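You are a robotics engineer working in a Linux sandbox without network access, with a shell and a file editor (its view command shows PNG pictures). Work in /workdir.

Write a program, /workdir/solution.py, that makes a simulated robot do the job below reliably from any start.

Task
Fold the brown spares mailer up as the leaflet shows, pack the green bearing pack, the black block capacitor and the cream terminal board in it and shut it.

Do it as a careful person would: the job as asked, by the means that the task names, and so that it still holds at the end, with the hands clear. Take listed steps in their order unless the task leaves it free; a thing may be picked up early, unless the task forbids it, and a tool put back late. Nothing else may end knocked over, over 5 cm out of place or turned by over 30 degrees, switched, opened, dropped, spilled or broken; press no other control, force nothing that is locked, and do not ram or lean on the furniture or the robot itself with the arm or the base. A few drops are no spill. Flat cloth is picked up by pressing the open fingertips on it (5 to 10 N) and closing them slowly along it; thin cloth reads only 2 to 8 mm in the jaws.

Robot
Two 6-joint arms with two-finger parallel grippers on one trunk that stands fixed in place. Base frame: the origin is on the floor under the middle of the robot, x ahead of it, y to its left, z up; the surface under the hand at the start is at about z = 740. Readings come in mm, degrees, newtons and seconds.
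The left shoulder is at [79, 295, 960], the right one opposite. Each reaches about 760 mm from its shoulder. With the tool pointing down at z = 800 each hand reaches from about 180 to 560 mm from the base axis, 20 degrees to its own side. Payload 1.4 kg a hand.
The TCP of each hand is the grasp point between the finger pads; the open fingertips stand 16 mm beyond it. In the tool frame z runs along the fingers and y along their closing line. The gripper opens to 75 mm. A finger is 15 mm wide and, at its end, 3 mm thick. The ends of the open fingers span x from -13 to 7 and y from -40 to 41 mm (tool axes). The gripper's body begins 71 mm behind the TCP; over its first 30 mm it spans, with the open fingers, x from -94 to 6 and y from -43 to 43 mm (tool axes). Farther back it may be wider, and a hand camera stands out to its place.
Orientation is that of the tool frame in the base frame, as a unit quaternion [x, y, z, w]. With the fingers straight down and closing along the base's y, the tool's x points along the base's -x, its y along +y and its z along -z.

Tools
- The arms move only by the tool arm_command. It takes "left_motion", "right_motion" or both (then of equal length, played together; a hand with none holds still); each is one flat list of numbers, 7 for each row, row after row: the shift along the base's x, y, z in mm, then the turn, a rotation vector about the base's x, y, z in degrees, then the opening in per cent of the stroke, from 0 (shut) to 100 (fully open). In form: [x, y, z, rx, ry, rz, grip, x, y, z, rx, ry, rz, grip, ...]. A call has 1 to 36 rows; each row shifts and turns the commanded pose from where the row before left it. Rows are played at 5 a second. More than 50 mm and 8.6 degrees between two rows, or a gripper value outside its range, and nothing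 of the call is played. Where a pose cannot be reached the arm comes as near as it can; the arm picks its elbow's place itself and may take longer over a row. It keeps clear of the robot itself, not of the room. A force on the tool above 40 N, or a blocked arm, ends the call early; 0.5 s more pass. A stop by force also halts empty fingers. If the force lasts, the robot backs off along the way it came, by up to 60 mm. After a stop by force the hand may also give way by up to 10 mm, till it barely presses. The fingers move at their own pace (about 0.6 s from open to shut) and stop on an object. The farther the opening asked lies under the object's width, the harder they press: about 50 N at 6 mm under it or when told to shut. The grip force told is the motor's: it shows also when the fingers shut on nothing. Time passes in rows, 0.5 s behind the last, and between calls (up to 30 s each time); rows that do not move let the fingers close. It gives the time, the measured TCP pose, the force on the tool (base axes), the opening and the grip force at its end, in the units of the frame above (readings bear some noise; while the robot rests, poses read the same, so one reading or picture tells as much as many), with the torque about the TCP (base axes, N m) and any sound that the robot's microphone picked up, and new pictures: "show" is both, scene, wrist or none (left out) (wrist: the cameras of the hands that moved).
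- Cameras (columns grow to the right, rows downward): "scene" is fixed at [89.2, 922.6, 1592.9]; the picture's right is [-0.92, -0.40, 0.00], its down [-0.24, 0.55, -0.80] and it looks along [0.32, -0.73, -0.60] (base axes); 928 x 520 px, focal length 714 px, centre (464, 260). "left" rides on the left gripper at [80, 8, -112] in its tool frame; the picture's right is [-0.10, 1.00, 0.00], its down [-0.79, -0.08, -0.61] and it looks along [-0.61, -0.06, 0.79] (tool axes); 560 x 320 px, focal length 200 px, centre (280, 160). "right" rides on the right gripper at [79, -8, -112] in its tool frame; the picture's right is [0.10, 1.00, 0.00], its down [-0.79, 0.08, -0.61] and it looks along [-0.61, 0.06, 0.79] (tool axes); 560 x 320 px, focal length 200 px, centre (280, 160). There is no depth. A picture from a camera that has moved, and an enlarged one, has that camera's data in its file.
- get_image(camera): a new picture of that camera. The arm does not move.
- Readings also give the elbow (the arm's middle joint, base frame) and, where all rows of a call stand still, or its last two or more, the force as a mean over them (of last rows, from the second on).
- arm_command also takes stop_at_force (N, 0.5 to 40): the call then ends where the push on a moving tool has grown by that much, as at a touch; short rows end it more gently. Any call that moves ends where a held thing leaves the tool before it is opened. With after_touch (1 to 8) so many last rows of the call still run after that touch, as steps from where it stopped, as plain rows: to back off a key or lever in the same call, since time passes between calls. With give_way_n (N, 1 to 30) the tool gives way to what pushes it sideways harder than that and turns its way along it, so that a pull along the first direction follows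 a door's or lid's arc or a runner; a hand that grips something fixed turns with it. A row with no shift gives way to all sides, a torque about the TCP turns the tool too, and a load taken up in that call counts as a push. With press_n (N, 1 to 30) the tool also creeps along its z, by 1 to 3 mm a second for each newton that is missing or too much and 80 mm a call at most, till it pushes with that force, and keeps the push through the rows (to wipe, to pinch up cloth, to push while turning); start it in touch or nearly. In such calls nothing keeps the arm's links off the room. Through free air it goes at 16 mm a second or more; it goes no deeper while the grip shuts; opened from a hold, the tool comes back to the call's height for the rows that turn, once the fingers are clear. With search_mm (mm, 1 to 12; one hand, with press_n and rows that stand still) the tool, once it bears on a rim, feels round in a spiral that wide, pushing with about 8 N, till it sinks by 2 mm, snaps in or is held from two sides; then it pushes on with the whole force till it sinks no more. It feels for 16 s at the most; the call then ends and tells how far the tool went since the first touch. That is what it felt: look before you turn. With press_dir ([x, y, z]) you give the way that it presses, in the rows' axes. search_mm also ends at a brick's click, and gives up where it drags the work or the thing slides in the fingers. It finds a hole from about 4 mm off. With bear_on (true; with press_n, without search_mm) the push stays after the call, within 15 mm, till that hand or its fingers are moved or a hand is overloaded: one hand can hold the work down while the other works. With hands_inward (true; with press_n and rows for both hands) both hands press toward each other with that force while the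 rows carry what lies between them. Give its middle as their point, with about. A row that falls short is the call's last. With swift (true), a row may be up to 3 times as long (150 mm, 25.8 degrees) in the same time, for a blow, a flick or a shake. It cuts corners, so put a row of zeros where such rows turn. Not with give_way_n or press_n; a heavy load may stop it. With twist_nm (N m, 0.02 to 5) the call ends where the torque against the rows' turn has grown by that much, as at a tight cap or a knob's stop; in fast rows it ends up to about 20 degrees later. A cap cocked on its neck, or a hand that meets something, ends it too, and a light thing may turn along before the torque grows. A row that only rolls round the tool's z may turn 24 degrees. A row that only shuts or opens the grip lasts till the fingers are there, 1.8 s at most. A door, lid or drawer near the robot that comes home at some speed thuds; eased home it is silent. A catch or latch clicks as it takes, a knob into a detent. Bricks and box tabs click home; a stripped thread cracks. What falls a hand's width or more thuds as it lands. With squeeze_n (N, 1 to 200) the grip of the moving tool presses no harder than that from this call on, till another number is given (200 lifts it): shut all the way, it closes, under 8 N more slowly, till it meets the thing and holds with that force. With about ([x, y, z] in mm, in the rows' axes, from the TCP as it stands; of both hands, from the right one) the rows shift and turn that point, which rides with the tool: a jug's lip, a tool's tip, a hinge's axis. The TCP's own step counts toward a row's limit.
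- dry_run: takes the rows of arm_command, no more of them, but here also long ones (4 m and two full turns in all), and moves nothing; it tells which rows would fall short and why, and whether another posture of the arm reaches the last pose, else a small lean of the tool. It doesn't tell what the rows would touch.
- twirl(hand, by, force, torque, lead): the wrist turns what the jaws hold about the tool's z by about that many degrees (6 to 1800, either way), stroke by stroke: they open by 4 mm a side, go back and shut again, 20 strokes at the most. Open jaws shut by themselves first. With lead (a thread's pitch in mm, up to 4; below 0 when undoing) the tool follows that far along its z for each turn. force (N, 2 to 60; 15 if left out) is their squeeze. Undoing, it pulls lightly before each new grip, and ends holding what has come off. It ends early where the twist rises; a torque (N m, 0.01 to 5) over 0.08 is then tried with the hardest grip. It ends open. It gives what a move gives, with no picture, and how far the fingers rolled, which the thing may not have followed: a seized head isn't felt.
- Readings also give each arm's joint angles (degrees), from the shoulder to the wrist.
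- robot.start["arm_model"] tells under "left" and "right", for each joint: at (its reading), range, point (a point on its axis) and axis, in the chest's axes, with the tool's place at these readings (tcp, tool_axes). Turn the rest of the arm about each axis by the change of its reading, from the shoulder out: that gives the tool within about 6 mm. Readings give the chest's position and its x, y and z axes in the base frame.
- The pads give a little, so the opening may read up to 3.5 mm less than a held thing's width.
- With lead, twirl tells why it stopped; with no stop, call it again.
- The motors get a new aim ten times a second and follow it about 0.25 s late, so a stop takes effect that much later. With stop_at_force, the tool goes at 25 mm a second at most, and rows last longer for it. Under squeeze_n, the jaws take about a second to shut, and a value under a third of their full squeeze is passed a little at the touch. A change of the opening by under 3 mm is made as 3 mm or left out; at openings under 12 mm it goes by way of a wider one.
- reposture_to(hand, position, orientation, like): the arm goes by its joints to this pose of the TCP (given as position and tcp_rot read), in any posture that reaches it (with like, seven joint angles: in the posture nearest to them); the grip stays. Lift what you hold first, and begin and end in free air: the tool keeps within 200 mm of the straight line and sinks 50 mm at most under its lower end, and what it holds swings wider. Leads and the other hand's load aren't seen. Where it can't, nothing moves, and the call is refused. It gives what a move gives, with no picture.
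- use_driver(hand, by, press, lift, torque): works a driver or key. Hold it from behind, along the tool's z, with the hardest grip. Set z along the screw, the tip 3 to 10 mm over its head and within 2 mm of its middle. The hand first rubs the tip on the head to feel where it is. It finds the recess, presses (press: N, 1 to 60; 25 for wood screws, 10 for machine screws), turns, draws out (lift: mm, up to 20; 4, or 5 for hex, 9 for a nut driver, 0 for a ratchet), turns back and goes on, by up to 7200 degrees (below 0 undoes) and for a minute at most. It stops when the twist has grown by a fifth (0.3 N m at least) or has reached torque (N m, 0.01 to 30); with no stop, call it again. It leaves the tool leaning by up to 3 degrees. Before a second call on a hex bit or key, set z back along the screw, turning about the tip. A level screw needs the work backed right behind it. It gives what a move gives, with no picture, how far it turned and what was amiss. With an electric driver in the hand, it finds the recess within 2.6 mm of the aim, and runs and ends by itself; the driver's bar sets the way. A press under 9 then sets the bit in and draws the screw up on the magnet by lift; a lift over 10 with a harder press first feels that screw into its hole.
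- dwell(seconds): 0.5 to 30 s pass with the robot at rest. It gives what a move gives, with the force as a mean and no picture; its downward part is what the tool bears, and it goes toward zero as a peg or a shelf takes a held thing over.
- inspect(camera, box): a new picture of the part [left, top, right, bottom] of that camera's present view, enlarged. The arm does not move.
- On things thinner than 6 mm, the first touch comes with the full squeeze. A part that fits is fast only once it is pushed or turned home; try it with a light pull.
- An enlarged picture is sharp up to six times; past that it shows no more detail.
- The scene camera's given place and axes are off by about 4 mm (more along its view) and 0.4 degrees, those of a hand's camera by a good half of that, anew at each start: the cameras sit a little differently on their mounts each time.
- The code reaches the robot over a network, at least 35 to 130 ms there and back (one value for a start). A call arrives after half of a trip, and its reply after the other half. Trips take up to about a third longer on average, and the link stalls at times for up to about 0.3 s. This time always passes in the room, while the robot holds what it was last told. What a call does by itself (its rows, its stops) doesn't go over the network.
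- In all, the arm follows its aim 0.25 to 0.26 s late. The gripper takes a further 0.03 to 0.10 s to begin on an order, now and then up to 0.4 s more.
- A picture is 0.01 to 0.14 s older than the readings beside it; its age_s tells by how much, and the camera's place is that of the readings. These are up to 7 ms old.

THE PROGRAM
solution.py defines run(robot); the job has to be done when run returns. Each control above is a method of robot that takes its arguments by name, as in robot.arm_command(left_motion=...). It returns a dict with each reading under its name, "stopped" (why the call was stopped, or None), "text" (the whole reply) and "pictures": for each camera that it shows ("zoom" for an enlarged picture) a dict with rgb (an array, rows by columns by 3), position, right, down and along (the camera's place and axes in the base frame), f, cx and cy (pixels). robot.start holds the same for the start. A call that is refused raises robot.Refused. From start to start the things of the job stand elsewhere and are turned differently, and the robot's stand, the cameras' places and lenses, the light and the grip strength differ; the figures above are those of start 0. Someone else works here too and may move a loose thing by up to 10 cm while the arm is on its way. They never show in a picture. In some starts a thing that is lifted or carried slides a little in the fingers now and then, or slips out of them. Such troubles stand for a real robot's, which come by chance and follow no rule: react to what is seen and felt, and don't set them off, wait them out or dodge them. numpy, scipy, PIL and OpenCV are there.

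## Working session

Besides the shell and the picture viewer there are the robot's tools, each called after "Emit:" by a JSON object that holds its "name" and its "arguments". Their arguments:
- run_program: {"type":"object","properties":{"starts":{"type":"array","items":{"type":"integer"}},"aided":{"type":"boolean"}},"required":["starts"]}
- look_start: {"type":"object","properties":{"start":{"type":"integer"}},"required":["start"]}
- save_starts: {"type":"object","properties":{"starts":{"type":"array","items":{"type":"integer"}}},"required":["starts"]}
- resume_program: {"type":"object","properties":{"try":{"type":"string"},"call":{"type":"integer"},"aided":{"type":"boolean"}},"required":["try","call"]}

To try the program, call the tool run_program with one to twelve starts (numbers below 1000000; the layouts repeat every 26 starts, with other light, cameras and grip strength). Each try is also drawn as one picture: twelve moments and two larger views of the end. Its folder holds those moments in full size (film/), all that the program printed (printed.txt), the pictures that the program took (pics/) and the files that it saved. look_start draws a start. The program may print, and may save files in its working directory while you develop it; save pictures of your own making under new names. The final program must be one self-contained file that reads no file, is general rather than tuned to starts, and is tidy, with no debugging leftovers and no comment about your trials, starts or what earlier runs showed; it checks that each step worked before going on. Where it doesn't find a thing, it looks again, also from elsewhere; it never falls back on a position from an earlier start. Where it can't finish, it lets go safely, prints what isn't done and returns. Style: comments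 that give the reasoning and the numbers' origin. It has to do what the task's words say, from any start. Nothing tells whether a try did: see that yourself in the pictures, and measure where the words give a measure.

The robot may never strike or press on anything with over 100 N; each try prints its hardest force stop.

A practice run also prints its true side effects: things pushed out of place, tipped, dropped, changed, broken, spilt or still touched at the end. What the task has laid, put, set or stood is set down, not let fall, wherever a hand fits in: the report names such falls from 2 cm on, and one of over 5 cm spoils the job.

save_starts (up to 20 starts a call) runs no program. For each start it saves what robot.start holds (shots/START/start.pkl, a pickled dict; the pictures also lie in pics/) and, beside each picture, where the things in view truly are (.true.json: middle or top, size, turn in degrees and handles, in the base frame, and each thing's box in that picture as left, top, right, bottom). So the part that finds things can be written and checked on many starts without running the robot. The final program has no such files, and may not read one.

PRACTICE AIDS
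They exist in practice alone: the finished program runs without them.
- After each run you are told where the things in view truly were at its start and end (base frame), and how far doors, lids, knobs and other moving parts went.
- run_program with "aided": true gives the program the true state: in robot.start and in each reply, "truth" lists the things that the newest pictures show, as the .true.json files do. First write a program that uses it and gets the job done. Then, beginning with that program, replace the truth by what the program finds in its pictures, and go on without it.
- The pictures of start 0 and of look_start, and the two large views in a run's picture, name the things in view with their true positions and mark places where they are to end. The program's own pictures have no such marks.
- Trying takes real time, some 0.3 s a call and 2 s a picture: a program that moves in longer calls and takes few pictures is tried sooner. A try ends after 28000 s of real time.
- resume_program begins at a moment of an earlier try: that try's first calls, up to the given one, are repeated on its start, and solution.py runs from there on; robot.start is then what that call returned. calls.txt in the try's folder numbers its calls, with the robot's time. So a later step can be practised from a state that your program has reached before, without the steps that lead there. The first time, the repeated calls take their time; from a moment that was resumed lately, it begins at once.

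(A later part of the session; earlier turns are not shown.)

```bash
cd /workdir; cat src/c_mailer.py src/f_watch.py src/dev.py
```

```text
# ----------------------------------------------------------------------------------- the mailer

# The die-cut, measured on pictures of the flat blank. Creases, from the middle of the base:
WALL, EAR, OUTER, TOP, INNER, LID, WING, TUCK = 56.5, 85.0, 88.4, 146.3, 153.1, 114.5, 77.0, 224.0
EAR_END, INNER_END = 137.3, 209.0
INSIDE = 80.0       # from the middle to a finished side wall
CENTROID = 47j      # of its area
SIDES = {1: "right ", -1: "left "}


def die_cut():
    """Each panel, parents first: its parent, a point and the direction of its crease (folding up
    is positive) and its outline, anticlockwise on the flat blank."""
    def both(half):
        return half + [(-x, y) for x, y in reversed(half)]

    panels = {
        "base": (None, (0, 0), (1, 0), both([(OUTER, -WALL), (OUTER, WALL)])),
        "front wall": ("base", (0, -WALL), (-1, 0),
                       both([(0, -103.8), (7.4, -106.9), (10.5, -114.3), (EAR, -114.3), (EAR, -WALL)])),
        "back wall": ("base", (0, WALL), (1, 0), both([(EAR, WALL), (EAR, LID)])),
        "lid": ("back wall", (0, LID), (1, 0), both([(WING, LID), (WING, TUCK)])),
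        "tuck": ("lid", (0, TUCK), (1, 0), both([(72.3, TUCK), (72.3, 254), (70.6, 262.4),
                                                 (65.9, 269.6), (58.7, 274.3), (50.3, 276)])),
    }
    ear = [(EAR, 60), (133.3, 60), (EAR_END, 64), (EAR_END, 96.4), (112.5, 110.4), (EAR, 112.4)]
    right = {
        "front ear": ("front wall", EAR, [(x, -y) for x, y in reversed(ear)]),
        "back ear": ("back wall", EAR, ear),
        "outer wall": ("base", OUTER, [(OUTER, -57.9), (TOP, -57.9), (TOP, 57.9), (OUTER, 57.9)]),
        "wall top": ("outer wall", TOP, [(TOP, -54), (INNER, -54), (INNER, 54), (TOP, 54)]),
        "inner wall": ("wall top", INNER,
                       [(INNER, -54), (INNER_END, -50.8), (INNER_END, 50.8), (INNER, 54)]),
        "lid wing": ("lid", WING, [(WING, 117.3), (85, 118.8), (93, 122.5), (101, 128.5), (109, 138),
                                   (125.8, 163.5), (125.8, 200.5), (WING, 217.5)]),
    }
    for side, prefix in SIDES.items():
        for name, (parent, crease, outline) in right.items():
            panels[prefix + name] = (prefix + parent if parent in right else parent,
                                     (side * crease, 0), (0, -side),
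                                     [(side * x, y) for x, y in outline[::side]])
    return {name: (parent, np.array([*point, 0.0]), np.array([*axis, 0.0]),
                   np.array([(x, y, 0.0) for x, y in outline]))
            for name, (parent, point, axis, outline) in panels.items()}


PANELS = die_cut()


class Frame:
    """The mailer's frame as one hand sees it: x runs out to that hand's side, so one description
    of a move serves both hands."""

    def __init__(self, centre, yaw, side=1):
        self.origin = np.array([*centre, TABLE])
        self.axes = turn(Z, yaw) * [side, 1, 1]

    def at(self, x, y, z):
        return self.origin + self.axes @ [x, y, z]

    def way(self, x, y, z):
        return self.axes @ [x, y, z]

    def aim(self, along, camera):
        return attitude(self.way(*along), self.way(*camera))


class Mailer:
    """Where the mailer lies and how far each crease is folded."""

    def __init__(self, centre, yaw):
        self.centre, self.yaw = np.array(centre, float), yaw
        self.angles = dict.fromkeys(PANELS, 0.0)

    def but(self, angles, move=(0, 0, 0)):
        """A copy with other angles at these creases, moved along x and y and turned."""
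        other = Mailer(self.centre + move[:2], self.yaw + move[2])
        other.angles = self.angles | angles
        return other

    def frame(self, arm):
        return Frame(self.centre, self.yaw, arm.side)

    def placed(self):
        """Axes and origins that carry each panel from the flat die-cut to where it is."""
        poses = {None: (turn(Z, self.yaw), np.array([*self.centre, TABLE + CARD / 2]))}
        for name, (parent, point, axis, _) in PANELS.items():
            axes, origin = poses[parent]
            folded = axes @ turn(axis, self.angles[name])
            poses[name] = folded, origin + (axes - folded) @ point
        return [np.array(column) for column in zip(*list(poses.values())[1:])]


def corners(size, x=0, y=0, z=0):
    """Those of a cuboid of this size, with the middle of its underside at x, y, z."""
    return np.array([(i, j, k) for i in (-0.5, 0.5) for j in (-0.5, 0.5) for k in (0, 1)]) * size + [x, y, z]


class Part:
    """A thing to pack: its length, width and height, the cuboids that it is made of, its hues and
    where it lies."""

    def __init__(self, name, size, solids, period, hues, gaps, bleed):
        self.name, self.size, self.solids = name, np.array(size, float), solids
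        self.period = period    # the turn after which it looks the same
        self.hues = hues
        self.gaps = gaps        # the width of the marks on it that have other hues
        self.bleed = bleed      # pixels by which its hues spread beyond its outline
        self.centre, self.yaw, self.floor = None, 0.0, TABLE


def the_parts():
    """Sizes and hues were measured on pictures. Two lugs stand out of the capacitor's side, and the
    board's brass studs, too thin to count, stand 7 mm over its slab."""
    lugs = [corners((5, 9, 2), x, 16.5, 12) for x in (-14, 14)]
    return [Part("green bearing pack", (50, 50, 18), [corners((50, 50, 18))], 90,
                 [GREEN, PALE_GREEN], 26, 1.6),
            Part("black block capacitor", (47, 42, 21), [corners((47, 33, 21), y=-4.5), *lugs], 360,
                 [GREY], 0, 0.2),
            Part("cream terminal board", (56, 36, 23), [corners((56, 36, 16))], 180,
                 [CREAM, BRASS], 30, 1.2)]

# Joint readings, the same for both arms. At REST a hand waits high beside the mailer and its camera
# has all of it in view. The SURVEY postures keep each hand to its own side, 75 mm over the table or
# more, and were chosen so that together they best pin down the errors of the working postures.
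REST = (16, -9, 98, 76, 77, -37)
SURVEY = [REST, (54, -11, 124, 67, 117, -80), (-2, 49, 65, 73, 55, -93), (-1, 29, 97, 76, 50, -91),
          (46, -3, 150, -7, 119, -56), (54, -15, 144, 35, 140, -8), (12, 51, 78, 76, 54, 47),
          (18, 37, 98, 58, 60, 59), (-28, 18, 123, 25, 29, 93), REST, (12, 15, 138, -15, 53, -33),
          (14, 12, 136, 4, 43, -45), REST]
LOOKOUTS = [REST, (-12, 5, 100, 70, 85, -10), (10, 25, 65, 75, 85, 30)]
FIXED = (1e-3, 1e-3)
WIDE = (30, 22, 16, 12, 8, 6, 4, 3, 2, 2)


def sight_blank(view, guesses):
    """Fit this view's camera to the flat blank. Gives the blank's place that did it, the moved view
    and the covariance of its camera, or None if under 90 of the rim's 230 points show."""
    best = (90, None)
    for box in guesses:
        moved = copy.copy(view)
        (found,), covariance = fit(box, [moved], FIXED, {}, WIDE)
        if found > best[0]:
            best = found, (box, moved, covariance[-7:-1, -7:-1])
    return best[1]


def adjust_arm(arm, shots):
    """Find the joints' offsets, the foot's shift and tilt and the camera's mount that bring the
    camera to where each picture of the blank shows it to have been. Gives each picture's misfit."""
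    def misfits(values):
        arm.offset, arm.shift, arm.tilt, arm.mount = np.split(values, [6, 9, 11])
        for q, position, axes, weight in shots:
            p, now = arm.camera(q)
            yield weight @ np.r_[axes.T @ (p - position), rotvec(axes.T @ now)]

    # The errors' usual sizes. The arms' weight tips the trunk forward by about a degree.
    spread = np.repeat([3, 15, 0.6, 2.3, 4.5, 0.25], [6, 3, 2, 2, 1, 3])
    usual = -1.0 * (np.arange(17) == 10)
    values = least_squares(lambda v: np.concatenate([*misfits(v), (v - usual) / spread]),
                           np.r_[arm.offset, arm.shift, arm.tilt, arm.mount], loss="soft_l1",
                           f_scale=2, x_scale="jac", max_nfev=4).x
    return [np.linalg.norm(misfit) for misfit in misfits(values)]


class Watch(Rig):
    """What the cameras tell: the arms' errors, and where the mailer and the parts are."""

    def __init__(self, robot):
        super().__init__(robot)
        self.parts = the_parts()
        self.eyes = {name: View(picture, picture["position"], camera_axes(picture), (6, 0.5))
                     for name, picture in robot.start["pictures"].items()}

    def rest(self, arm, gap=OPEN):
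        arm.posture(REST, gap)

    def stand_by(self, posture=REST):
        """Bring both hands, which are clear of the work, to a posture and let them come to rest."""
        for arm in self.arms:
            if arm.rows or np.abs(arm.wanted - posture).max() > 1:
                arm.posture(posture, OPEN).wait(2)
        self.play()
        self.regain(posture)

    def view(self, camera, points=None, slack=(1.5, 0.25)):
        """A new view by that camera, enlarged to what shows these points if any are given."""
        eye = self.eyes[camera]
        if camera != "scene":
            eye.position, eye.axes = getattr(self, camera).camera()
        if points is None:
            picture = self.robot.get_image(camera=camera)["pictures"][camera]
        else:
            pixels = eye.project(points)
            low = np.clip(pixels.min(0), 0, eye.size - 60)
            box = [int(v) for v in (*low, *np.clip(pixels.max(0), low + 60, eye.size))]
            picture = self.robot.inspect(camera=camera, box=box)["pictures"]["zoom"]
        hands = self.left.hand() + self.right.hand()
        return View(picture, eye.position, eye.axes, slack, eye.cast, hands)

    def views(self, points=None, posture=REST):
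        """Use all three cameras, with the hands in that posture."""
        self.stand_by(posture)
        return [self.view(camera, points) for camera in self.eyes]

    def round_mailer(self, margin, angles={}):
        axes, origins = self.box.but(angles).placed()
        rim = np.einsum("pij,pj->pi", axes[RIM_PANELS], RIM_POINTS) + origins[RIM_PANELS]
        return np.vstack([rim + margin * way for way in (X, -X, Y, -Y, Z)])

    # ---- calibration

    def calibrate(self):
        """The flat blank is the target: its die-cut is known and it lies on the table. The scene
        camera says where, and both arms are then brought to agree with that. The survey counts
        only if the blank lay still meanwhile."""
        for posture in LOOKOUTS * 2:
            for arm in self.arms:
                arm.posture(posture)
            self.play()
            view = self.view("scene", slack=(6, 0.5))
            if not (seen := sight_blank(view, flat_candidates([view]))):
                continue
            self.box = seen[0]
            view = self.view("scene", self.round_mailer(40), (6, 0.5))
            fit(self.box, [view], (30, 5), {}, WIDE)
            self.eyes["scene"].position, self.eyes["scene"].axes = view.position, view.axes
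            views = self.survey()
            after = copy.copy(self.box)
            (found,), _ = fit(after, [self.view("scene", self.round_mailer(40), FIXED)], (10, 3), {})
            moved = np.linalg.norm(after.centre - self.box.centre) + 3 * abs(after.yaw - self.box.yaw)
            print('   moved', moved, found)  #d
            if views and found > 90 and moved < 2.5:
                return views
        raise Stuck("the flat blank could not be measured")

    def survey(self):
        """Gives the views taken, or none if too few of them agree on an arm's errors."""
        shots, misfits, views = {arm: [] for arm in self.arms}, {}, []
        for posture in SURVEY:
            for arm in self.arms:
                arm.posture(posture, OPEN).wait(2)
            self.play(show="wrist")
            for arm in self.arms:
                view = View(self.reply["pictures"][arm.name], *arm.camera(), (30, 5),
                            self.eyes[arm.name].cast, arm.hand())
                if not (seen := sight_blank(view, [self.box]) or sight_blank(view, flat_candidates([view]))):
                    continue
                box, view, covariance = seen
                back = turn(Z, self.box.yaw - box.yaw)
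                view.position = [*self.box.centre, 0] + back @ (view.position - [*box.centre, 0])
                view.axes = back @ view.axes
                # The readings' rounding adds some 0.07 degree and 0.3 mm to each picture's error.
                weight = np.linalg.cholesky(np.linalg.inv(
                    covariance + np.diag(np.repeat([0.3, 0.07], 3) ** 2))).T
                shots[arm].append((arm.q, view.position, view.axes, weight))
                misfits[arm] = adjust_arm(arm, shots[arm])
                views.append(view)
        for arm in self.arms: print('  ', arm.name, np.array(misfits[arm]), arm.offset, arm.shift, arm.tilt, arm.mount)  #d
        return views if all(np.sum(np.less(misfits.get(arm, []), 5)) >= 6 for arm in self.arms) else []

    # ---- the parts

    def floor_at(self, centre):
        """The height of what a part lies on there: the card, or the table."""
        place = (complex(*centre) - complex(*self.box.centre)) / heading(self.box.yaw)
        panel = SHEET[tuple(np.clip([place.imag + 300, place.real + 300], 0, 599).astype(int))]
        flat = panel and all(abs(self.box.angles[name]) < 25 for name in lineage(NAMES[panel - 1]))
        return TABLE + CARD * bool(flat)

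    def spot(self, part, views, guesses, least=1.12):
        """Put the part where it matches the views best near one of the guesses, if well enough."""
        score, centre, yaw = max((match_part(part, views, guess, self.floor_at(guess))
                                  for guess in guesses), key=lambda match: match[0])
        print('   spot', part.name, f'{score:.2f}', centre, yaw)  #d
        if score > least:
            part.centre, part.yaw, part.floor = centre, yaw, self.floor_at(centre)
        return score > least

    def find(self, part, views=()):
        """Seek a part all over the table, from other places too if it doesn't show."""
        views = list(views)
        for posture in [None] * bool(views) + LOOKOUTS:
            views += self.views(posture=posture) if posture else []
            guesses = part_candidates(part, views)
            if self.spot(part, views, guesses):
                return
        raise Stuck(f"the {part.name} was not found")

    # ---- the mailer

    def look(self, expected={}, loose=None):
        """Measure the mailer after a step that should have left some creases at these angles."""
        loose = list(expected) if loose is None else loose
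        points = np.vstack([self.round_mailer(60), self.round_mailer(60, expected)])
        for posture in [REST, *LOOKOUTS]:
            views = self.views(points, posture)
            score, share, box = locate(self.box.but(expected), views, loose)
            if share < 0.8 or any(abs(box.angles[name] - expected[name]) > 15 for name in expected):
                score, share, box = max((score, share, box), locate(self.box, views, loose),
                                        key=lambda match: match[0])
            self.looked(views, expected, loose, share, box)  #d
            if share > 0.7 and (points is None or np.linalg.norm(box.centre - self.box.centre) < 40):
                self.box = box
                return
            points = None
        raise Stuck("the mailer was lost from sight")

    def look_flat(self):
        for posture in LOOKOUTS:
            views = self.views(posture=posture)
            found, box = max(((sum(fit(box, copy.deepcopy(views), (30, 5), {}, WIDE)[0]), box)
                              for box in flat_candidates(views, 2)), key=lambda match: match[0])
            print('   flat', found, box.centre, box.yaw)  #d
            if found > 200:
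                self.box = box.but(self.box.angles)
                return
        raise Stuck("the blank was lost from sight")

# ======== development only
import pickle, sys, traceback, builtins, time
np.set_printoptions(precision=1, suppress=True, linewidth=200)
def print(*a,**k):
    with open('log.txt','a') as f: builtins.print(*a,**k,file=f)
class Counted:
    def __init__(s,robot,n=0): s.robot=robot; s.n=n; s.start=robot.start; s.Refused=robot.Refused; s.T={}; s.told={}; s.gauge=np.zeros(2); s.eat(robot.start)
    def eat(s,r):
        s.seen=set()
        for t in r.get('truth') or []: n=t['name'].replace('brown spares mailer ','').replace(' flap',''); s.T[n]=t; s.seen.add(n)
    def __getattr__(s,k):
        if k.startswith('_'): raise AttributeError(k)
        f=getattr(s.robot,k)
        def call(**kw):
            s.n+=1; r=f(**kw); s.eat(r)
            for l in r['text'].split('\n'):
                if l=='taken' or 'cx and cy' in l or 'stops so far' in l: continue
                if ':' not in l or 'reach' in l or 'stop' in l or 'sound' in l or 'heard' in l: print('  !!',s.n,l[:260])
            return r
        return call
def short(n): return ''.join(w[0] for w in n.split()).upper() if ' ' in n else n
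def true_box(job):
    T=job.robot.T; m=T['brown spares mailer']; b=Mailer(m['centre'][:2]+job.robot.gauge,m['yaw']); b.angles|={n:T[n]['now'] for n in b.angles if n in T}; return b
def tell(job,tag=''):
    rb=job.robot; T=rb.T
    if 'brown spares mailer' not in T: return print(f"[{tag}] c{rb.n} t{job.reply['t']:.0f}")
    m=T['brown spares mailer']; b=true_box(job); new={n:t['now'] for n,t in sorted(T.items()) if 'now' in t and n in rb.seen and abs(t['now']-rb.told.get(n,0))>1.4}; rb.told|=new
    print(f"[{tag}] c{rb.n} t{job.reply['t']:.0f} box({b.centre[0]:.0f},{b.centre[1]:.0f},{m['yaw']:.0f},tilt{m['tilt']:.0f})",' '.join(f"{short(n)}{v:.0f}" for n,v in new.items()))
    for p in job.parts:
        if p.name in rb.seen:
            t=T[p.name]; c=np.array(t['centre'])+[*rb.gauge,0]
            if np.linalg.norm(c-rb.told.get(p.name,0))>2.5:
                f=b.frame(job.right); rb.told[p.name]=c; print('     ',p.name[:5],c,'yaw',t['yaw'],'in box',f.axes.T@(c-f.origin),'%.0f tilt %.0f'%(wrap(t['yaw']-b.yaw),t['tilt']))
_vi=View.__init__
def _vinit(self,picture,*a,**k):
    _vi(self,picture,*a,**k); self.args=({k:picture[k] for k in('f','cx','cy')}|{'png':cv2.imencode('.png',picture['rgb'][...,::-1])[1]},copy.deepcopy(a),k)
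View.__init__=_vinit
def freeze(o):
    if type(o) in(Arm,Mailer,Part,Table): return ('obj',type(o).__name__,o.__dict__)
    if type(o) is View: return ('view',o.args,o.position,o.axes,o.cast)
    if type(o) is dict: return {k:freeze(v) for k,v in o.items()}
    if type(o) is list: return [freeze(v) for v in o]
    return o
def thaw(o):
    if type(o) is tuple and o and isinstance(o[0],str) and o[0]=='obj': c=globals()[o[1]]; n=c.__new__(c); n.__dict__=o[2]; return n
    if type(o) is tuple and o and isinstance(o[0],str) and o[0]=='view':
        p,a,k=o[1]; v=View(p|{'rgb':cv2.imdecode(p['png'],1)[...,::-1]},*a,**k); v.position,v.axes=o[2:4]; return v
    if type(o) is dict: return {k:thaw(v) for k,v in o.items()}
    if type(o) is list: return [thaw(v) for v in o]
    return o
def record(job,kind,views,**more):
    aided='brown spares mailer' in job.robot.T
    pickle.dump(freeze(dict(views=list(views),box=job.box,parts=job.parts,true=true_box(job) if aided else None,T=job.robot.T,gauge=job.robot.gauge,**more)),open(f'{kind}{job.robot.n:03d}.pkl','wb'))
def shot(job,views,tag):
    I=[cv2.resize(cv2.imdecode(v.args[0]['png'],1),(560,320)) for v in views]
    cv2.imwrite(f'z{job.robot.n:03d}.jpg',cv2.putText(np.hstack(I),f'{job.robot.n} {tag}',(5,25),0,.8,(0,255,255),2))
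def differ(b,t): return f"d({b.centre[0]-t.centre[0]:.1f},{b.centre[1]-t.centre[1]:.1f},{wrap(b.yaw-t.yaw):.1f}) "+' '.join(f'{short(n)}{b.angles[n]-t.angles[n]:+.0f}' for n in NAMES if abs(b.angles[n]-t.angles[n])>2.5)
def looked(job,views,expected,loose,share,box):
    record(job,'look',views,expected=expected,loose=loose,found=box); tag=' '.join(map(short,expected)); job.robot.seen=set(job.robot.T); tell(job,'look '+tag); shot(job,views,tag)
    print(f'      share {share:.2f}',f'({box.centre[0]:.0f},{box.centre[1]:.0f},{box.yaw:.0f})',' '.join(f'{short(n)}{box.angles[n]:.0f}' for n in dict.fromkeys([*expected,*loose])),'|',differ(box,true_box(job)) if 'brown spares mailer' in job.robot.T else '')
Job.looked=looked
def save(job,name):
    job.play(); rb=job.robot
    pickle.dump((rb.n,rb.T,rb.gauge,freeze({k:v for k,v in job.__dict__.items() if k not in('robot','arms','reply')})),open(name+'.pkl','wb')); print('CHECKPOINT',name,'call',rb.n)
def load(robot,name,run):
    n,T,g,d=pickle.load(open(f'/workdir/runs/{run}/{name}.pkl','rb'))
    job=Job.__new__(Job); job.__dict__=thaw(d); job.robot=Counted(robot,n); job.robot.T=T|job.robot.T; job.robot.gauge=g; job.reply=robot.start; job.arms=(job.left,job.right); return job
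def probe(job,arm,tag='',pic=()):
    job.play()
    if pic and 'brown spares mailer' in job.robot.T:
        I=[]; seen=set()
        for cam in pic: I.append(cv2.resize(job.robot.get_image(camera=cam)['pictures'][cam]['rgb'][...,::-1],(560,320))); seen|=job.robot.seen
        job.robot.seen=seen; cv2.imwrite(f'z{job.robot.n:03d}.jpg',cv2.putText(np.hstack(I),f'{job.robot.n} {tag}',(5,25),0,.8,(0,255,255),2))
    tell(job,tag); a=arm; f=job.box.frame(a)
    J=a.chain(a.q+a.offset,TIP)[2]; lag=np.where(a.heading>0,a.friction[1],a.friction[0])*(a.heading!=0)
    tau=np.radians(a.aim-a.q-lag)*STIFFNESS; w=1/(STIFFNESS*np.abs(FRICTION).mean(0)); F=np.linalg.lstsq(J[:3].T/1000*w[:,None],tau*w,rcond=None)[0]
    print('     ',a.name[0],'tip',f.axes.T@(a.pose()[0]-f.origin),'miss',f.axes.T@a.miss(),'F',f.axes.T@F,'dq',a.wanted-a.q,'gap',a.opening)
Job.probe=probe
_cal=Job.calibrate
def calibrate(job):
    views=_cal(job); T=job.robot.T
    if 'brown spares mailer' in T: m=T['brown spares mailer']; job.robot.gauge=job.box.centre-m['centre'][:2]; print('gauge',job.robot.gauge,job.box.yaw-m['yaw'])
    job.robot.seen=set(T); tell(job,'calibrated'); record(job,'survey',views); return views
Job.calibrate=calibrate
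_spot=Job.spot
def spot(job,part,views,guesses,*a,**k):
    record(job,'spot'+part.name[0],views if len(views)<8 else [],guesses=[np.array(g) for g in guesses]); ok=_spot(job,part,views,guesses,*a,**k)
    if len(views)==1: shot(job,views,part.name)
    if part.name in job.robot.T and ok: t=job.robot.T[part.name]; print('      err',part.centre-job.robot.gauge-t['centre'][:2],wrap(part.yaw-t['yaw'],dict(g=90,b=360,c=180)[part.name[0]]))
    return ok
Job.spot=spot
_flat=Job.look_flat
def look_flat(job): _flat(job); job.robot.seen=set(job.robot.T); tell(job,'flat')
Job.look_flat=look_flat
def guarded(job,steps):
    try:
        for name in steps: t=time.process_time(); (getattr(job,name) if isinstance(name,str) else name)(); print(f'== {name} done, cpu {time.process_time()-t:.0f}')
    except Exception:
        print(traceback.format_exc()); builtins.print('FAILED',traceback.format_exc()[-200:])
        for a in job.arms: a.rows=[]
        job.probe(job.right,'failed',['scene','left','right'])
```

```bash
cd /workdir; sed -n 1,290p src/m_job.py
```

```text
# ---------------------------------------------------------------------------------------- folding


class Job(Placer):
    def fold(self, creases, step, *details, loose=None):
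        """Do a step, with more effort each time, till the pictures show that it worked. `creases`
        gives the angle that each is expected to keep and the least that will do."""
        expected = {name: usual for name, (usual, _) in creases.items()}
        for effort in range(4):
            self.attempt(step, *details, effort)
            self.look(expected, loose)
            if not (short := [name for name, (_, least) in creases.items() if self.box.angles[name] < least]):
                return
            print('RETRY', short); save(self, f'retry{self.robot.n}')  #d
        raise Stuck(f"the {short[0]} did not stay folded")

    def prise(self, arm, crease, out, width, effort, least=0, top=34):
        """Start a flap that lies flat on the table, so that a fingertip fits under it.

        The open jaws straddle it: one fingertip slides on the table up to its rim, the other then
        bears on the card behind the crease. They close gently, and a quick roll about the second
        carries the rim up by friction. At 34 degrees the crease keeps some 15.
        """
        f = self.box.frame(arm)
        rim = f.at(*crease, 0) + width * f.way(*out)
        out, ahead = f.way(*out), f.way(out[1], out[0], 0)
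        behind, top = OPEN - width, top + 3 * effort

        def across(roll):
            return out * cos(roll) + Z * sin(roll)

        def pose(pivot, roll, lean, gap=OPEN):
            axes = attitude(across(roll - 90) * cos(lean) + ahead * sin(lean), -ahead)
            return pivot + 5 * sin(lean) * Z + across(roll) * gap / 2, axes

        def borne(push, roll, offset):
            """A push that is borne so far inward of the jaws' middle."""
            return np.r_[push, np.cross(-offset * across(roll), push)]

        def outer_tip():
            """How far it is beyond the rim, and over the table."""
            p, axes = arm.pose()
            tip = p + axes[:, 1] * np.sign(axes[:, 1] @ out) * OPEN / 2 - rim
            return tip @ out, tip[2] - 5 * sin(lean)

        pivot = rim + 6 * out - OPEN * across(-7)
        lean = next((lean for lean in range(least, 41, 5)
                     if all(arm.reaches(*pose(pivot, roll, lean)) for roll in (-7, top))), 40)
        p, axes = pose(pivot, -7, lean)
        arm.swing(p + 50 * Z - 20 * ahead, axes, OPEN).to(p + 8 * Z, speed=80)
        force = min(18 + 2 * effort, arm.firmest())
        self.settle(arm)
        arm.to(p - Z, speed=30).to(push=borne(-3 * Z, -7, -OPEN / 2))
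        self.play()
        print('lean', lean, 'force %.1f' % force, 'landed %.1f %.1f' % outer_tip())  #d
        down = 2 * Z * (outer_tip()[1] > -3.5)      # else the rim is beyond the table's edge
        for count in range(1, 8):
            if outer_tip()[0] < -1.5:
                break
            arm.to(p - 4 * count * out, push=borne(-down - 2 * out, -7, -OPEN / 2))
            self.play()
        print('slid', count, '%.1f %.1f' % outer_tip())  #d
        pivot = rim + (outer_tip()[0] - OPEN) * out + CARD * Z
        arm.wanted = arm.q
        arm.to(*pose(pivot, -3, lean), push=-4 * Z).to(push=borne(-force * Z, -3, 0.35 * OPEN))
        self.play()
        arm.wait(4, 68)
        self.play(squeeze_n=0.7 * force)
        print('gap', arm.opening, 'miss', arm.miss())  #d
        for roll in np.linspace(0, top, 7)[1:]:
            gap = np.sqrt(width ** 2 - (behind * sin(roll)) ** 2) + behind * cos(roll)
            arm.to(*pose(pivot, roll, lean, gap), gap=50, push=borne(-force * Z, roll, gap / 2))
        arm.wait(1)
        self.probe(arm, 'rolled')  #d
        self.play()
        arm.wait(2, OPEN).to().to(by=5 * out + 15 * Z).to(p + 60 * Z - 20 * ahead, axes)
        self.play(squeeze_n=200)

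    def press(self, arm, p, axes, force):
        """Queue the shut fingertips down on the card at p, to hold it."""
        p = p + lowest(axes) * Z
        arm.swing(p + 75 * Z, axes, 0).to(p + 6 * Z).to(p, speed=30)
        arm.to(push=-min(force, arm.firmest()) * Z)

    def hold(self, holder, x, y, along, camera, force=14):
        f = self.box.frame(holder)
        self.press(holder, f.at(x, y, CARD), f.aim(along, camera), force)

    def release(self, arm):
        """Queue both hands away from the mailer, the holding one last."""
        holder = self.other(arm)
        self.lift(arm, 130)
        self.meet()
        self.rest(arm)
        holder.to().to(by=90 * unit(Z - holder.pose(holder.wanted)[1][:, 2]))
        self.rest(holder)

    def slip_under(self, arm, entry, inside, axes, hover=1.5, drag=1.5, gap=0):
        """Slide the lower fingertip under a prised flap, from `entry` on the table to `inside`.

        A tilted finger that is pushed along the table digs in, so it feels the table first and
        then keeps 2 to 4 mm above it.
        """
        level = lowest(axes) * Z + gap / 2 * axes[:, 1] * np.sign(axes[2, 1])
        arm.swing(entry + level + 55 * Z, axes, gap).to(entry + level + 7 * Z)
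        self.settle(arm, 2.5)
        arm.to(entry + level - Z, speed=40).to(push=-4 * Z)
        self.play()
        felt = arm.pose()[0][2] + 0.7 - TABLE - level[2]    # 4 N bend the arm by 0.7 mm unseen
        print('felt %.1f' % felt)  #d
        if felt > -5:                                       # else the entry lies beyond the table's edge
            level += felt * Z
        arm.to(entry + level + hover * Z)
        self.settle(arm, 1.2)
        arm.to(inside + level + (hover + np.linalg.norm(inside - entry) / 20) * Z, speed=50,
               push=drag * unit(inside - entry))
        self.probe(arm, 'under')  #d
        self.play()

    def lift_lid(self, arm, effort):
        """Pinch the prised wing and carry the lid up about the back wall's crease, which keeps
        some 27 of those 60 degrees."""
        f = self.box.frame(arm)
        axes = f.aim((-cos(35) * cos(26), cos(35) * sin(26), -sin(35)), -Y)
        hinge, line = f.at(0, WALL, CARD / 2), np.cross(f.way(0, 1, 0), Z)
        pinch = f.at(WING + 22 * cos(38), 178, CARD / 2 + 22 * sin(38))

        def carry(angle, push):
            arm.to(hinge + turn(line, angle) @ (pinch - hinge), turn(line, 0.85 * angle) @ axes,
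                   push=turn(line, angle) @ Z * push, speed=100)

        self.hold(self.other(arm), 10, -3, (-0.4, 0.3, -1), X)
        self.slip_under(arm, f.at(138, 174, 0), f.at(104, 178, 0), axes, drag=0.5, gap=36)
        arm.to(pinch, gap=0, speed=30).wait(4)
        self.play(squeeze_n=20)
        self.probe(arm, 'wing held', [arm.name])  #d
        for angle in np.linspace(0, 60 + 2 * effort, 7)[1:]:
            carry(angle, 2)
        arm.wait(5)
        self.probe(arm, 'lifted', ['scene'])  #d
        for angle in (50, 40, 30):
            carry(angle, 0)
        self.play()
        arm.wait(3, 30).back(55)
        self.play(squeeze_n=200)
        self.release(arm)

    def crease_back(self, arm, effort):
        f = self.box.frame(arm)
        top, low = 140 + 3 * effort, min(self.box.angles["back wall"], 80) - 14

        def pose(angle, radius, x, rise, bearing, off=6):
            p = f.at(x, WALL + radius * cos(angle) + off * sin(angle),
                     CARD / 2 + radius * sin(angle) - off * cos(angle))
            return p, f.aim((-cos(rise) * cos(bearing), cos(rise) * sin(bearing), -sin(rise)), -Y)

        self.hold(self.other(arm), 10, -3, (-0.15, 0.85, -1), X)
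        entry, axes = pose(low, 78, 165, 27, 10)
        arm.swing(entry + f.way(15, 0, 50), axes, 0).to(entry)
        self.settle(arm, 2.5)
        arm.to(*pose(low, 78, 100, 27, 10)).to(*pose(low + 1, 76, 62, 27, 10))
        for stop in ((30, 74, 62, 25, 6), (48, 73, 64, 23, 0), (66, 72, 66, 22, -5), (84, 70, 66, 22, -8), (88, 42, 66, 22, -8)):
            if stop[0] > low:
                arm.to(*pose(*stop), push=2 * f.way(0, -sin(stop[0]), cos(stop[0])))
        for angle in np.linspace(100, top, 6):
            arm.to(*pose(angle, 44, 66, 26, 0), push=angle / 30 * f.way(0, -sin(angle), cos(angle)))
        self.insist(arm, 8)
        for angle in np.linspace(top, 68, 5)[1:]:
            arm.to(*pose(angle, 40, 66, 22, 0))
        arm.to(by=f.way(85, 0, 15))
        self.release(arm)

    def crease_front(self, arm, effort):
        f, top, x = self.box.frame(arm), 149 + 2 * effort, 40

        def axes(angle):
            return f.aim((-np.interp(angle, [30, 100], [0.2, 0.7]), np.interp(angle, [20, 75], [0.52, 0.85]), -1), X)

        def arc(angle, radius=44, off=5):
            return f.at(x, -WALL - radius * cos(angle) - off * sin(angle),
                        CARD / 2 + radius * sin(angle) - off * cos(angle))

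        self.hold(self.other(arm), 25, 16, (-0.7, 0.16, -1), X, 20)
        self.slip_under(arm, f.at(x, -121, 0), f.at(x, -112, 0), axes(0), drag=0)
        for angle, y, z in ((20, -111.5, 9), (32, -107.5, 20), (45, -99, 31), (60, -86, 41), (75, -73, 47), (90, -61, 49)):
            push = (2.2 + angle / 35) * f.way(0, sin(angle), cos(angle)) + max(0, 1.5 - angle / 50) * f.way(0, cos(angle), -sin(angle))
            arm.to(f.at(x, y, z), axes(angle), push=push, speed=60)
        self.probe(arm, 'upright'); self.probe(self.other(arm), 'holder')  #d
        for angle in np.linspace(102, top, 5):
            arm.to(arc(angle, 46), axes(angle), push=5 * f.way(0, sin(angle), cos(angle)))
        self.insist(arm, 9)
        for angle in np.linspace(top, 70, 5)[1:]:
            arm.to(arc(angle))
        self.release(arm)

    def insist(self, arm, seconds):
        """Push harder till the fingertips are where they are wanted, and stay: a crease that is
        held takes more set."""
        self.play()
        for _ in range(3):
            way = unit(arm.push[:3])
            short = arm.miss() @ way
            if short < 1.8:
                break
            arm.to(push=arm.push[:3] + way * min(3, 0.3 * short))
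            self.play()
        self.probe(arm, 'flat')  #d
        self.take(self.robot.dwell(seconds=seconds))

    def walls(self):
        self.fold({"front wall": (16, 9)}, self.prise, self.right, (45, -WALL), -Y, 57.8)
        arm = min(self.arms, key=lambda arm: np.linalg.norm(self.box.frame(arm).at(100, 174, 0) - arm.points[0]))
        save(self, 'prised')  #d
        wing = SIDES[arm.side] + "lid wing"
        self.fold({wing: (17, 9)}, self.prise_wing, arm)
        save(self, 'wing')  #d
        self.fold({"back wall": (27, 19)}, self.lift_lid, arm, loose=["back wall", "lid", wing])
        self.fold({"back wall": (82, 65)}, self.crease_back, arm, loose=["back wall", "lid"])
        save(self, 'back')  #d
        for _ in range(3):
            if self.box.centre[0] < HOME - 8:
                self.attempt(self.tow, self.left)
                self.look({}, ["back wall"])
        self.fold({"front wall": (88, 80)}, self.crease_front, self.right, loose=["front wall", "back wall"])
        save(self, 'walls')  #d

    def prise_wing(self, arm, effort):
        self.prise(arm, (WING, 174), X, 48.8, effort, top=30)

    def tow(self, arm):
        """Draw the mailer away from the robot by the foot of its back wall."""
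        f = self.box.frame(arm)
        axes = f.aim((-0.15, 0.85, -1), X)
        start = f.at(0, 25, CARD + 6) + lowest(axes) * Z
        arm.swing(start + f.way(0, -25, 70), axes, 0).to(start)
        self.settle(arm, 2)
        arm.to(f.at(0, 50, CARD + 6) + lowest(axes) * Z, speed=50)
        arm.to(by=(HOME + 3 - self.box.centre[0]) * X, push=X, speed=50).wait(1)
        arm.to(by=f.way(0, -15, 8)).to(by=f.way(0, -35, 75))

    def hold_inside(self, holder):
        self.hold(holder, 28, -8, (-0.3, 0.55, -1), -Y)

    def lean_lid_back(self, arm):
        f = self.box.frame(arm)
        upright, leaning = f.aim((-0.2, 0.03, -1), -Y), f.aim((-0.3, 0.55, -1), -Y)
        self.hold(arm, 20, 0, (-0.3, 0.55, -1), -Y)
        arm.to(axes=upright, push=np.r_[f.way(0, 3, -14), np.cross(f.way(0, 82, 85), f.way(0, 3.3, -3.3))]).wait(8)
        arm.to(axes=leaning, push=-14 * Z)

    def fold_ear(self, arm, end, top=155, hold=5):
        f = self.box.frame(arm)
        bearing = 16 if end > 0 else 5
        axes = f.aim((-cos(20) * cos(bearing), cos(20) * sin(bearing), -sin(20)), -Y)

        def arc(angle, radius=38, off=8):
            return f.at(EAR + radius * cos(angle) + off * sin(angle),
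                        end * (WALL - radius * sin(angle) + off * cos(angle)), 20)

        start = arc(-36, 44)
        arm.swing(start + f.way(45, 0, 35), axes, 0).to(start + f.way(35, 0, 0))
        self.settle(arm, 3)
        arm.to(start)
        for angle in np.linspace(0, top, 9):
            arm.to(arc(angle), push=angle / 200 * f.way(-sin(angle), -end * cos(angle), 0))
        self.insist(arm, hold)
        for angle in (130, 105, 80):
            arm.to(arc(angle))
        arm.to(by=f.way(60, 0, 10))

    def prop(self, arm, end):
        f = self.box.frame(arm)
        axes = f.aim((-2.2, 0.1, -1), -Y) if end > 0 else f.aim((-1, 0.5, -1), X - Y)
        arm.swing(f.at(165, 0, 85), axes, 0).to(f.at(165, end * 95, 60)).to(f.at(62, end * 90, 42))
        self.settle(arm, 3)
        arm.to(f.at(62, end * 63 - 1, 42), push=f.way(0, -1.2 * end, 0), speed=60).wait(2)

    def unprop(self, arm, end):
        f = self.box.frame(arm)
        arm.to(f.at(66, end * 85, 42)).to(f.at(165, end * 95, 70))

    def side_tools(self, arm, y=-14, radius=38):
        f = self.box.frame(arm)

        def ray(angle):
            return f.way(cos(angle), 0, sin(angle))

        def tilted(tilt):
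            lean = np.interp(tilt, [35, 55], [32, 22])
```

```bash
cd /workdir; sed -n 290,560p src/m_job.py; cat t/a.py
```

```text
            lean = np.interp(tilt, [35, 55], [32, 22])
            return f.aim((-sin(tilt) * cos(lean), sin(lean), -cos(tilt) * cos(lean)), -Y)

        def contact(outer, inner):
            """Where the fingertip's face bears on the inner wall. While the wall is flatter than the finger, its rim rides on the finger."""
            way = outer + inner
            steep, rest = max(way, 42), INNER_END - INNER - radius
            return (f.at(OUTER, y, CARD / 2) + (TOP - OUTER) * ray(outer) + (INNER - TOP) * ray(outer + np.interp(inner, [0, 50, 120, 150], [0, 16, 75, 92]))
                    + (radius + rest) * ray(way) - rest * ray(steep) + 3.5 * ray(steep - 90))

        def jaws(p, tilt, gap, force, couple=0, shut=None):
            axes = tilted(tilt)
            middle = p + gap / 2 * ray(-tilt)
            moment = np.cross(p - middle, force) + couple * np.cross(ray(0), ray(90))
            arm.to(middle, axes, gap if shut is None else shut, speed=70, push=np.r_[force, moment])

        def straddle(p, tilt, x, force, **more):
            """The outer finger touches the plane x: with its tip, or with its face on the wall's top corner."""
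            span = f.axes.T @ (f.at(x, y, 60) - p)
            jaws(p, tilt, span[0] / cos(tilt) if tilt > 0 else span[0] * cos(tilt) - span[2] * sin(tilt), force, **more)

        return f, y, ray, tilted, contact, jaws, straddle

    def raise_side(self, arm, first):
        f, y, ray, tilted, contact, jaws, straddle = self.side_tools(arm)
        self.slip_under(arm, f.at(220, y, 0), f.at(195, y, 0), tilted(55))
        for outer, inner, gap in ((10, 20, 0), (20, 22, 0), (30, 24, 20), (40, 26, 45), (52, 28, 68), (66, 30, 70), (78, 34, 70)):
            jaws(contact(outer, inner), 56, gap, (1 + outer / 100) * ray(outer + inner / 2 + 90))
        for outer, inner, x, z, inward, down in ((90, 36, 108, 34, 2.4, 1.5), (91, 52, 102, 32, 2, 2.5), (91, 70, 97, 31, 1.1, 3.3), (90, 86, 94, 30, 0.5, 3.8)):
            p = contact(outer, inner)
            span = p - f.at(x, y, z)
            gap = np.linalg.norm(span)
            jaws(p, np.degrees(np.arcsin(span[2] / gap)), gap, inward * ray(180) - down * Z)
        self.meet()
        holder = self.other(arm)
        holder.to().back(95)
        if first:
            self.prop(holder, 1)
        else:
            self.rest(holder)
        self.probe(arm, 'propped')  #d
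        self.play()

    def close_side(self, arm, first):
        f, y, ray, tilted, contact, jaws, straddle = self.side_tools(arm)
        for inner, tilt, x in ((102, 22, 93), (118, 10, 92), (132, 0, 91), (145, -7, 91), (157, -12, 90.5)):
            straddle(contact(89, inner), tilt, x, -4.5 * Z)
        self.probe(arm, 'rolled')  #d
        self.play()
        for x, z, tilt in ((69, 24, -10), (74, 26, -6), (80, 28, 0)):
            straddle(f.at(x, y, z), tilt, 90, -4 * Z, shut=0)
        arm.wait(3)
        self.play(squeeze_n=22)
        self.probe(arm, 'pinched', [arm.name])  #d
        for z, tilt in ((26.5, -7), (25, -14), (23, -21)):
            straddle(f.at(80, y, z), tilt, 90, -9 * Z, shut=0, couple=400)
            self.play()
            self.probe(arm, f'down {tilt}')  #d
            if self.clicks >= 2:
                break
        arm.to(arm.pose()[0], tilted(0), push=-2 * Z)
        if first:
            self.unprop(self.other(arm), 1)
        self.play()
        arm.wait(2, 50).to().back(70)
        self.play(squeeze_n=200)

    def fold_ears(self, arm, effort):
        self.hold_inside(self.other(arm))
        for end, ear in ((1, "back ear"), (-1, "front ear")):
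            if self.box.angles[SIDES[arm.side] + ear] < 68:
                self.fold_ear(arm, end)
        self.release(arm)

    def prise_side(self, arm, effort):
        self.prise(arm, (INNER, -10), X, INNER_END - INNER, effort, 20, 36)

    def roll_side(self, arm, first):
        if first:
            self.hold_inside(self.other(arm))
            self.prop(arm, -1)
            self.unprop(arm, -1)
        else:
            self.lean_lid_back(self.other(arm))
        self.raise_side(arm, first)
        self.close_side(arm, first)
        self.lift(arm, 130)

    def latch_side(self, arm, first):
        """Each of the two tabs clicks as it drops into its slot, and the wall then stays upright."""
        side, self.clicks = SIDES[arm.side], 0
        outer, top, inner = side + "outer wall", side + "wall top", side + "inner wall"
        for count in range(4):
            self.attempt(self.roll_side, arm, first)
            self.look({outer: 89.5, top: 82, inner: 98}, [outer])
            if self.box.angles[outer] > 80 and (self.clicks >= 2 or count >= 2):
                return
            print('RETRY side', self.clicks); save(self, f'retry{self.robot.n}')  #d
        raise Stuck(f"the {side}side wall did not latch")

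    def sides(self):
        for arm in (self.right, self.left):
            side = SIDES[arm.side]
            ears = {side + "front ear": (86, 68), side + "back ear": (86, 68)}
            self.fold(ears, self.fold_ears, arm, loose=["front wall", "back wall", *ears])
            self.fold({side + "inner wall": (13, 8)}, self.prise_side, arm)
        save(self, 'ears')  #d
        self.latch_side(self.left, True)
        save(self, 's1')  #d
        self.latch_side(self.right, False)
        save(self, 's2')  #d

    # ---- the lid

    def lid_tools(self, arm):
        f = self.box.frame(arm)

        def ray(angle):
            """Along a panel of the lid that is turned so far from upright toward the front."""
            return f.way(0, -sin(angle), cos(angle))

        def on_lid(x, height, lid):
            return f.at(x, WALL + 1, LID - WALL + CARD / 2) + height * ray(lid)

        return f, ray, on_lid

    def clasp(self, holder):
        f = self.box.frame(holder)
        p, axes = f.at(85, -28, 46), f.aim((0, sin(40), -cos(40)), -Y)
        holder.swing(p + 65 * Z, axes, 36).to(p + 25 * Z)
        self.settle(holder, 2)
        holder.to(p, speed=60).wait(3, 6).to(push=-7 * Z)

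    def unclasp(self, holder):
        holder.to().wait(2, 36).to(by=65 * Z)

    def pinch_wing(self, arm, top):
        f, ray, on_lid = self.lid_tools(arm)
        lid, wing = self.box.angles['lid'], self.box.angles[SIDES[arm.side] + 'lid wing']
        up, front = ray(lid), ray(lid + 90)
        axes = attitude(f.way(-cos(15), 0, 0) - up * sin(15) - front * sin(10), -up)
        across = axes[:, 1] * np.sign(axes[:, 1] @ front)

        def jaws(x, ahead, gap, push=(0, 0, 0), speed=80):
            """`ahead` is how far the front finger's pad is in front of the lid. The wing is swept
            low down, or the lid would give instead."""
            arm.to(on_lid(x, np.interp(x, [42, 77], [56, 43]), lid) + ahead * front - gap / 2 * across, axes, gap, push, speed)

        def behind(angle):
            ahead = 37 * sin(angle) - 3 * cos(angle) + np.interp(angle, [0, 20, 60, 100], [0, 10, 8, 0])
            return (WING + 37 * cos(angle) + 2 * sin(angle), ahead,
                    max(30, ahead + np.interp(angle, [70, 120], [20, 8])))

        x, ahead, gap = (113, -16, 30) if wing < 40 else behind(wing - 25)
        arm.swing(on_lid(155, 70, lid) + (ahead - 10) * front - gap / 2 * across, axes, gap)
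        jaws(x, ahead, gap)
        self.settle(arm, 3)
        for angle in range(0 if wing < 40 else 80, 121, 20):
            jaws(*behind(angle), min(2.8, max(0, angle - wing) / 10) * (f.way(-sin(angle), 0, 0) + max(0, cos(angle)) * front))
        ahead = 48.8 * sin(top) - 5
        jaws(42, 30, 39, f.way(-2, 0, 0))
        jaws(26, 27, 37, f.way(-2, 0, 0))
        jaws(26, ahead, ahead + 11)
        arm.wait(2)
        self.probe(arm, 'wing pinched', [arm.name])  #d
        self.play()
        self.take(self.robot.dwell(seconds=6))
        jaws(27, 40, 54)
        jaws(36, 58, OPEN)
        jaws(130, 68, OPEN, speed=150)

    def fold_wing(self, arm, effort):
        holder = self.other(arm)
        self.clasp(holder)
        self.pinch_wing(arm, min(170, 156 + 6 * effort))
        self.meet()
        self.unclasp(holder)
        self.lift(arm, 160)

    def crease_tuck(self, arm, effort):
        f, ray, on_lid = self.lid_tools(arm)
        lid = self.box.angles['lid']

        def pose(lid, pitch, gap, depth=8):
            axes = attitude(-ray(pitch) * cos(20) - f.way(sin(20), 0, 0), f.way(1, 0, 0))
            return on_lid(15, TUCK - LID, lid) + depth * ray(pitch) + (gap - CARD) / 2 * ray(pitch - 90), axes

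        arm.swing(*pose(lid, lid + 38, 60, 75), 60).to(*pose(lid, lid + 38, 60, 25))
        self.settle(arm, 2.5)
        arm.to(*pose(lid, lid + 38, 60), speed=60)
        for gap in (45, 33, 22, 12, 3):
            arm.to(*pose(lid, lid + 38, gap), gap)
        arm.wait(2, 0)
        self.probe(arm, 'tuck pinched', [arm.name])  #d
        self.play()
        for part in np.linspace(0, 1, 6)[1:]:
            arm.to(*pose(lid + part * (-14 - lid), lid + 38 + part * (40 - lid), CARD), push=np.r_[-4 * Z, 170 * np.cross(ray(0), ray(90))])
        self.probe(arm, 'tuck folded', ['scene'])  #d
        self.play()
        self.take(self.robot.dwell(seconds=6))
        arm.to(*pose(-12, 60, CARD), push=-4 * Z).to(*pose(-9, 46, CARD), push=-3 * Z).to().wait(2, 30).back(70)

    def flaps(self):
        for arm in (self.right, self.left):
            wing = SIDES[arm.side] + "lid wing"
            self.fold({wing: (93, 89)}, self.fold_wing, arm, loose=["lid", wing])
        save(self, 'wings')  #d
        self.fold({"tuck": (53, 40)}, self.crease_tuck, self.left, loose=["lid", "tuck"])
        save(self, 'flaps')  #d

    def shut(self):
        self.fold({"lid": (90, 85), "tuck": (90, -90)}, self.shut_lid, self.right)

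    def shut_lid(self, arm, effort):
        f, ray, on_lid = self.lid_tools(arm)
        lid0, tuck0 = self.box.angles['lid'], self.box.angles['tuck']
        lead = np.zeros(3)

        def on_tuck(lid, tuck, radius=43, clear=0):
            return (on_lid(8, TUCK - LID, lid) + radius * ray(lid + tuck)
                    + (CARD / 2 + clear) * ray(lid + tuck - 90))

        def on_back(lid):
            return on_lid(8, TUCK - LID - 43, lid) + CARD / 2 * ray(lid - 90)

        def pose(front, pitch, gap=50):
            """The hand whose front fingertip's inner edge is at this point."""
            axes = attitude(ray(180 + pitch) * cos(22) - f.way(sin(22), 0, 0), f.way(1, 0, 0))
            return front + gap / 2 * ray(pitch - 90) - 5 * axes[:, 0], axes, gap

        def follow(p, axes, gap, push, tries):
            for _ in range(tries):
                arm.to(p + lead, axes, gap, push, speed=50)
                self.play()
                miss = f.way(*(f.axes.T @ (p - arm.pose()[0]) * [0, 1, 1]))
                lead[:] = np.clip(lead + 0.7 * miss, -14, 14)
                if np.linalg.norm(miss) < 2:
                    break

        arm.swing(*pose(on_tuck(lid0, tuck0, 40, 32), 22)).to(*pose(on_tuck(lid0, tuck0, 40, 10), 22))
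        self.settle(arm, 2)
        for lid, tuck, pitch, normal, along in ((lid0, tuck0, 22, 0, 0), (lid0 + 12, tuck0 + 2, 20, 0.7, 0), (lid0 + 22, tuck0 + 9, 18, 1.5, 0),
                                 (lid0 + 29, tuck0 + 21, 16, 2.4, 0), (25, 89, 14, 3.1, 0.3), (28, 101, 10, 3.6, 0.9), (31, 113, 4, 3.9, 1.5)):
            front = on_tuck(lid, tuck, *((40, 1.5) if tuck < 80 else (43, 0)))
            follow(*pose(front, pitch), normal * ray(lid + tuck + 90) + along * ray(lid + tuck), 3 if tuck > 110 else 1)
            if tuck > 110: self.probe(arm, f'{lid:.0f} {tuck:.0f}', [arm.name])  #d
        for lid in (36, 45, 53, 60, 65):
            follow(*pose(on_tuck(lid, 113), lid - 33.5), -2.6 * Z + 0.8 * ray(-90), 2)
            if lid in (53, 65): self.probe(arm, f'{lid:.0f}', [arm.name])  #d
        for lid, pitch, gap in ((70, 24, 52), (75, 14, 62), (82, 4, 72), (91, 0, 72)):
            p, axes, gap = pose(on_back(lid) - gap * ray(pitch - 90), pitch, gap)
            arm.to(p + lead, axes, gap, push=np.r_[-5 * Z, np.cross(gap / 2 * ray(pitch - 90), -5 * Z)], speed=40)
        arm.to(push=-9 * Z)
        self.probe(arm, 'shut', ['scene'])  #d
        self.play()
        self.take(self.robot.dwell(seconds=8))
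        arm.to().to(by=60 * Z, speed=60)

def run(robot):
    job=Job(Counted(robot))
    guarded(job,['set_out',lambda:save(job,'placed'),'walls','sides','pack',lambda:save(job,'packed'),'flaps','shut'])
```

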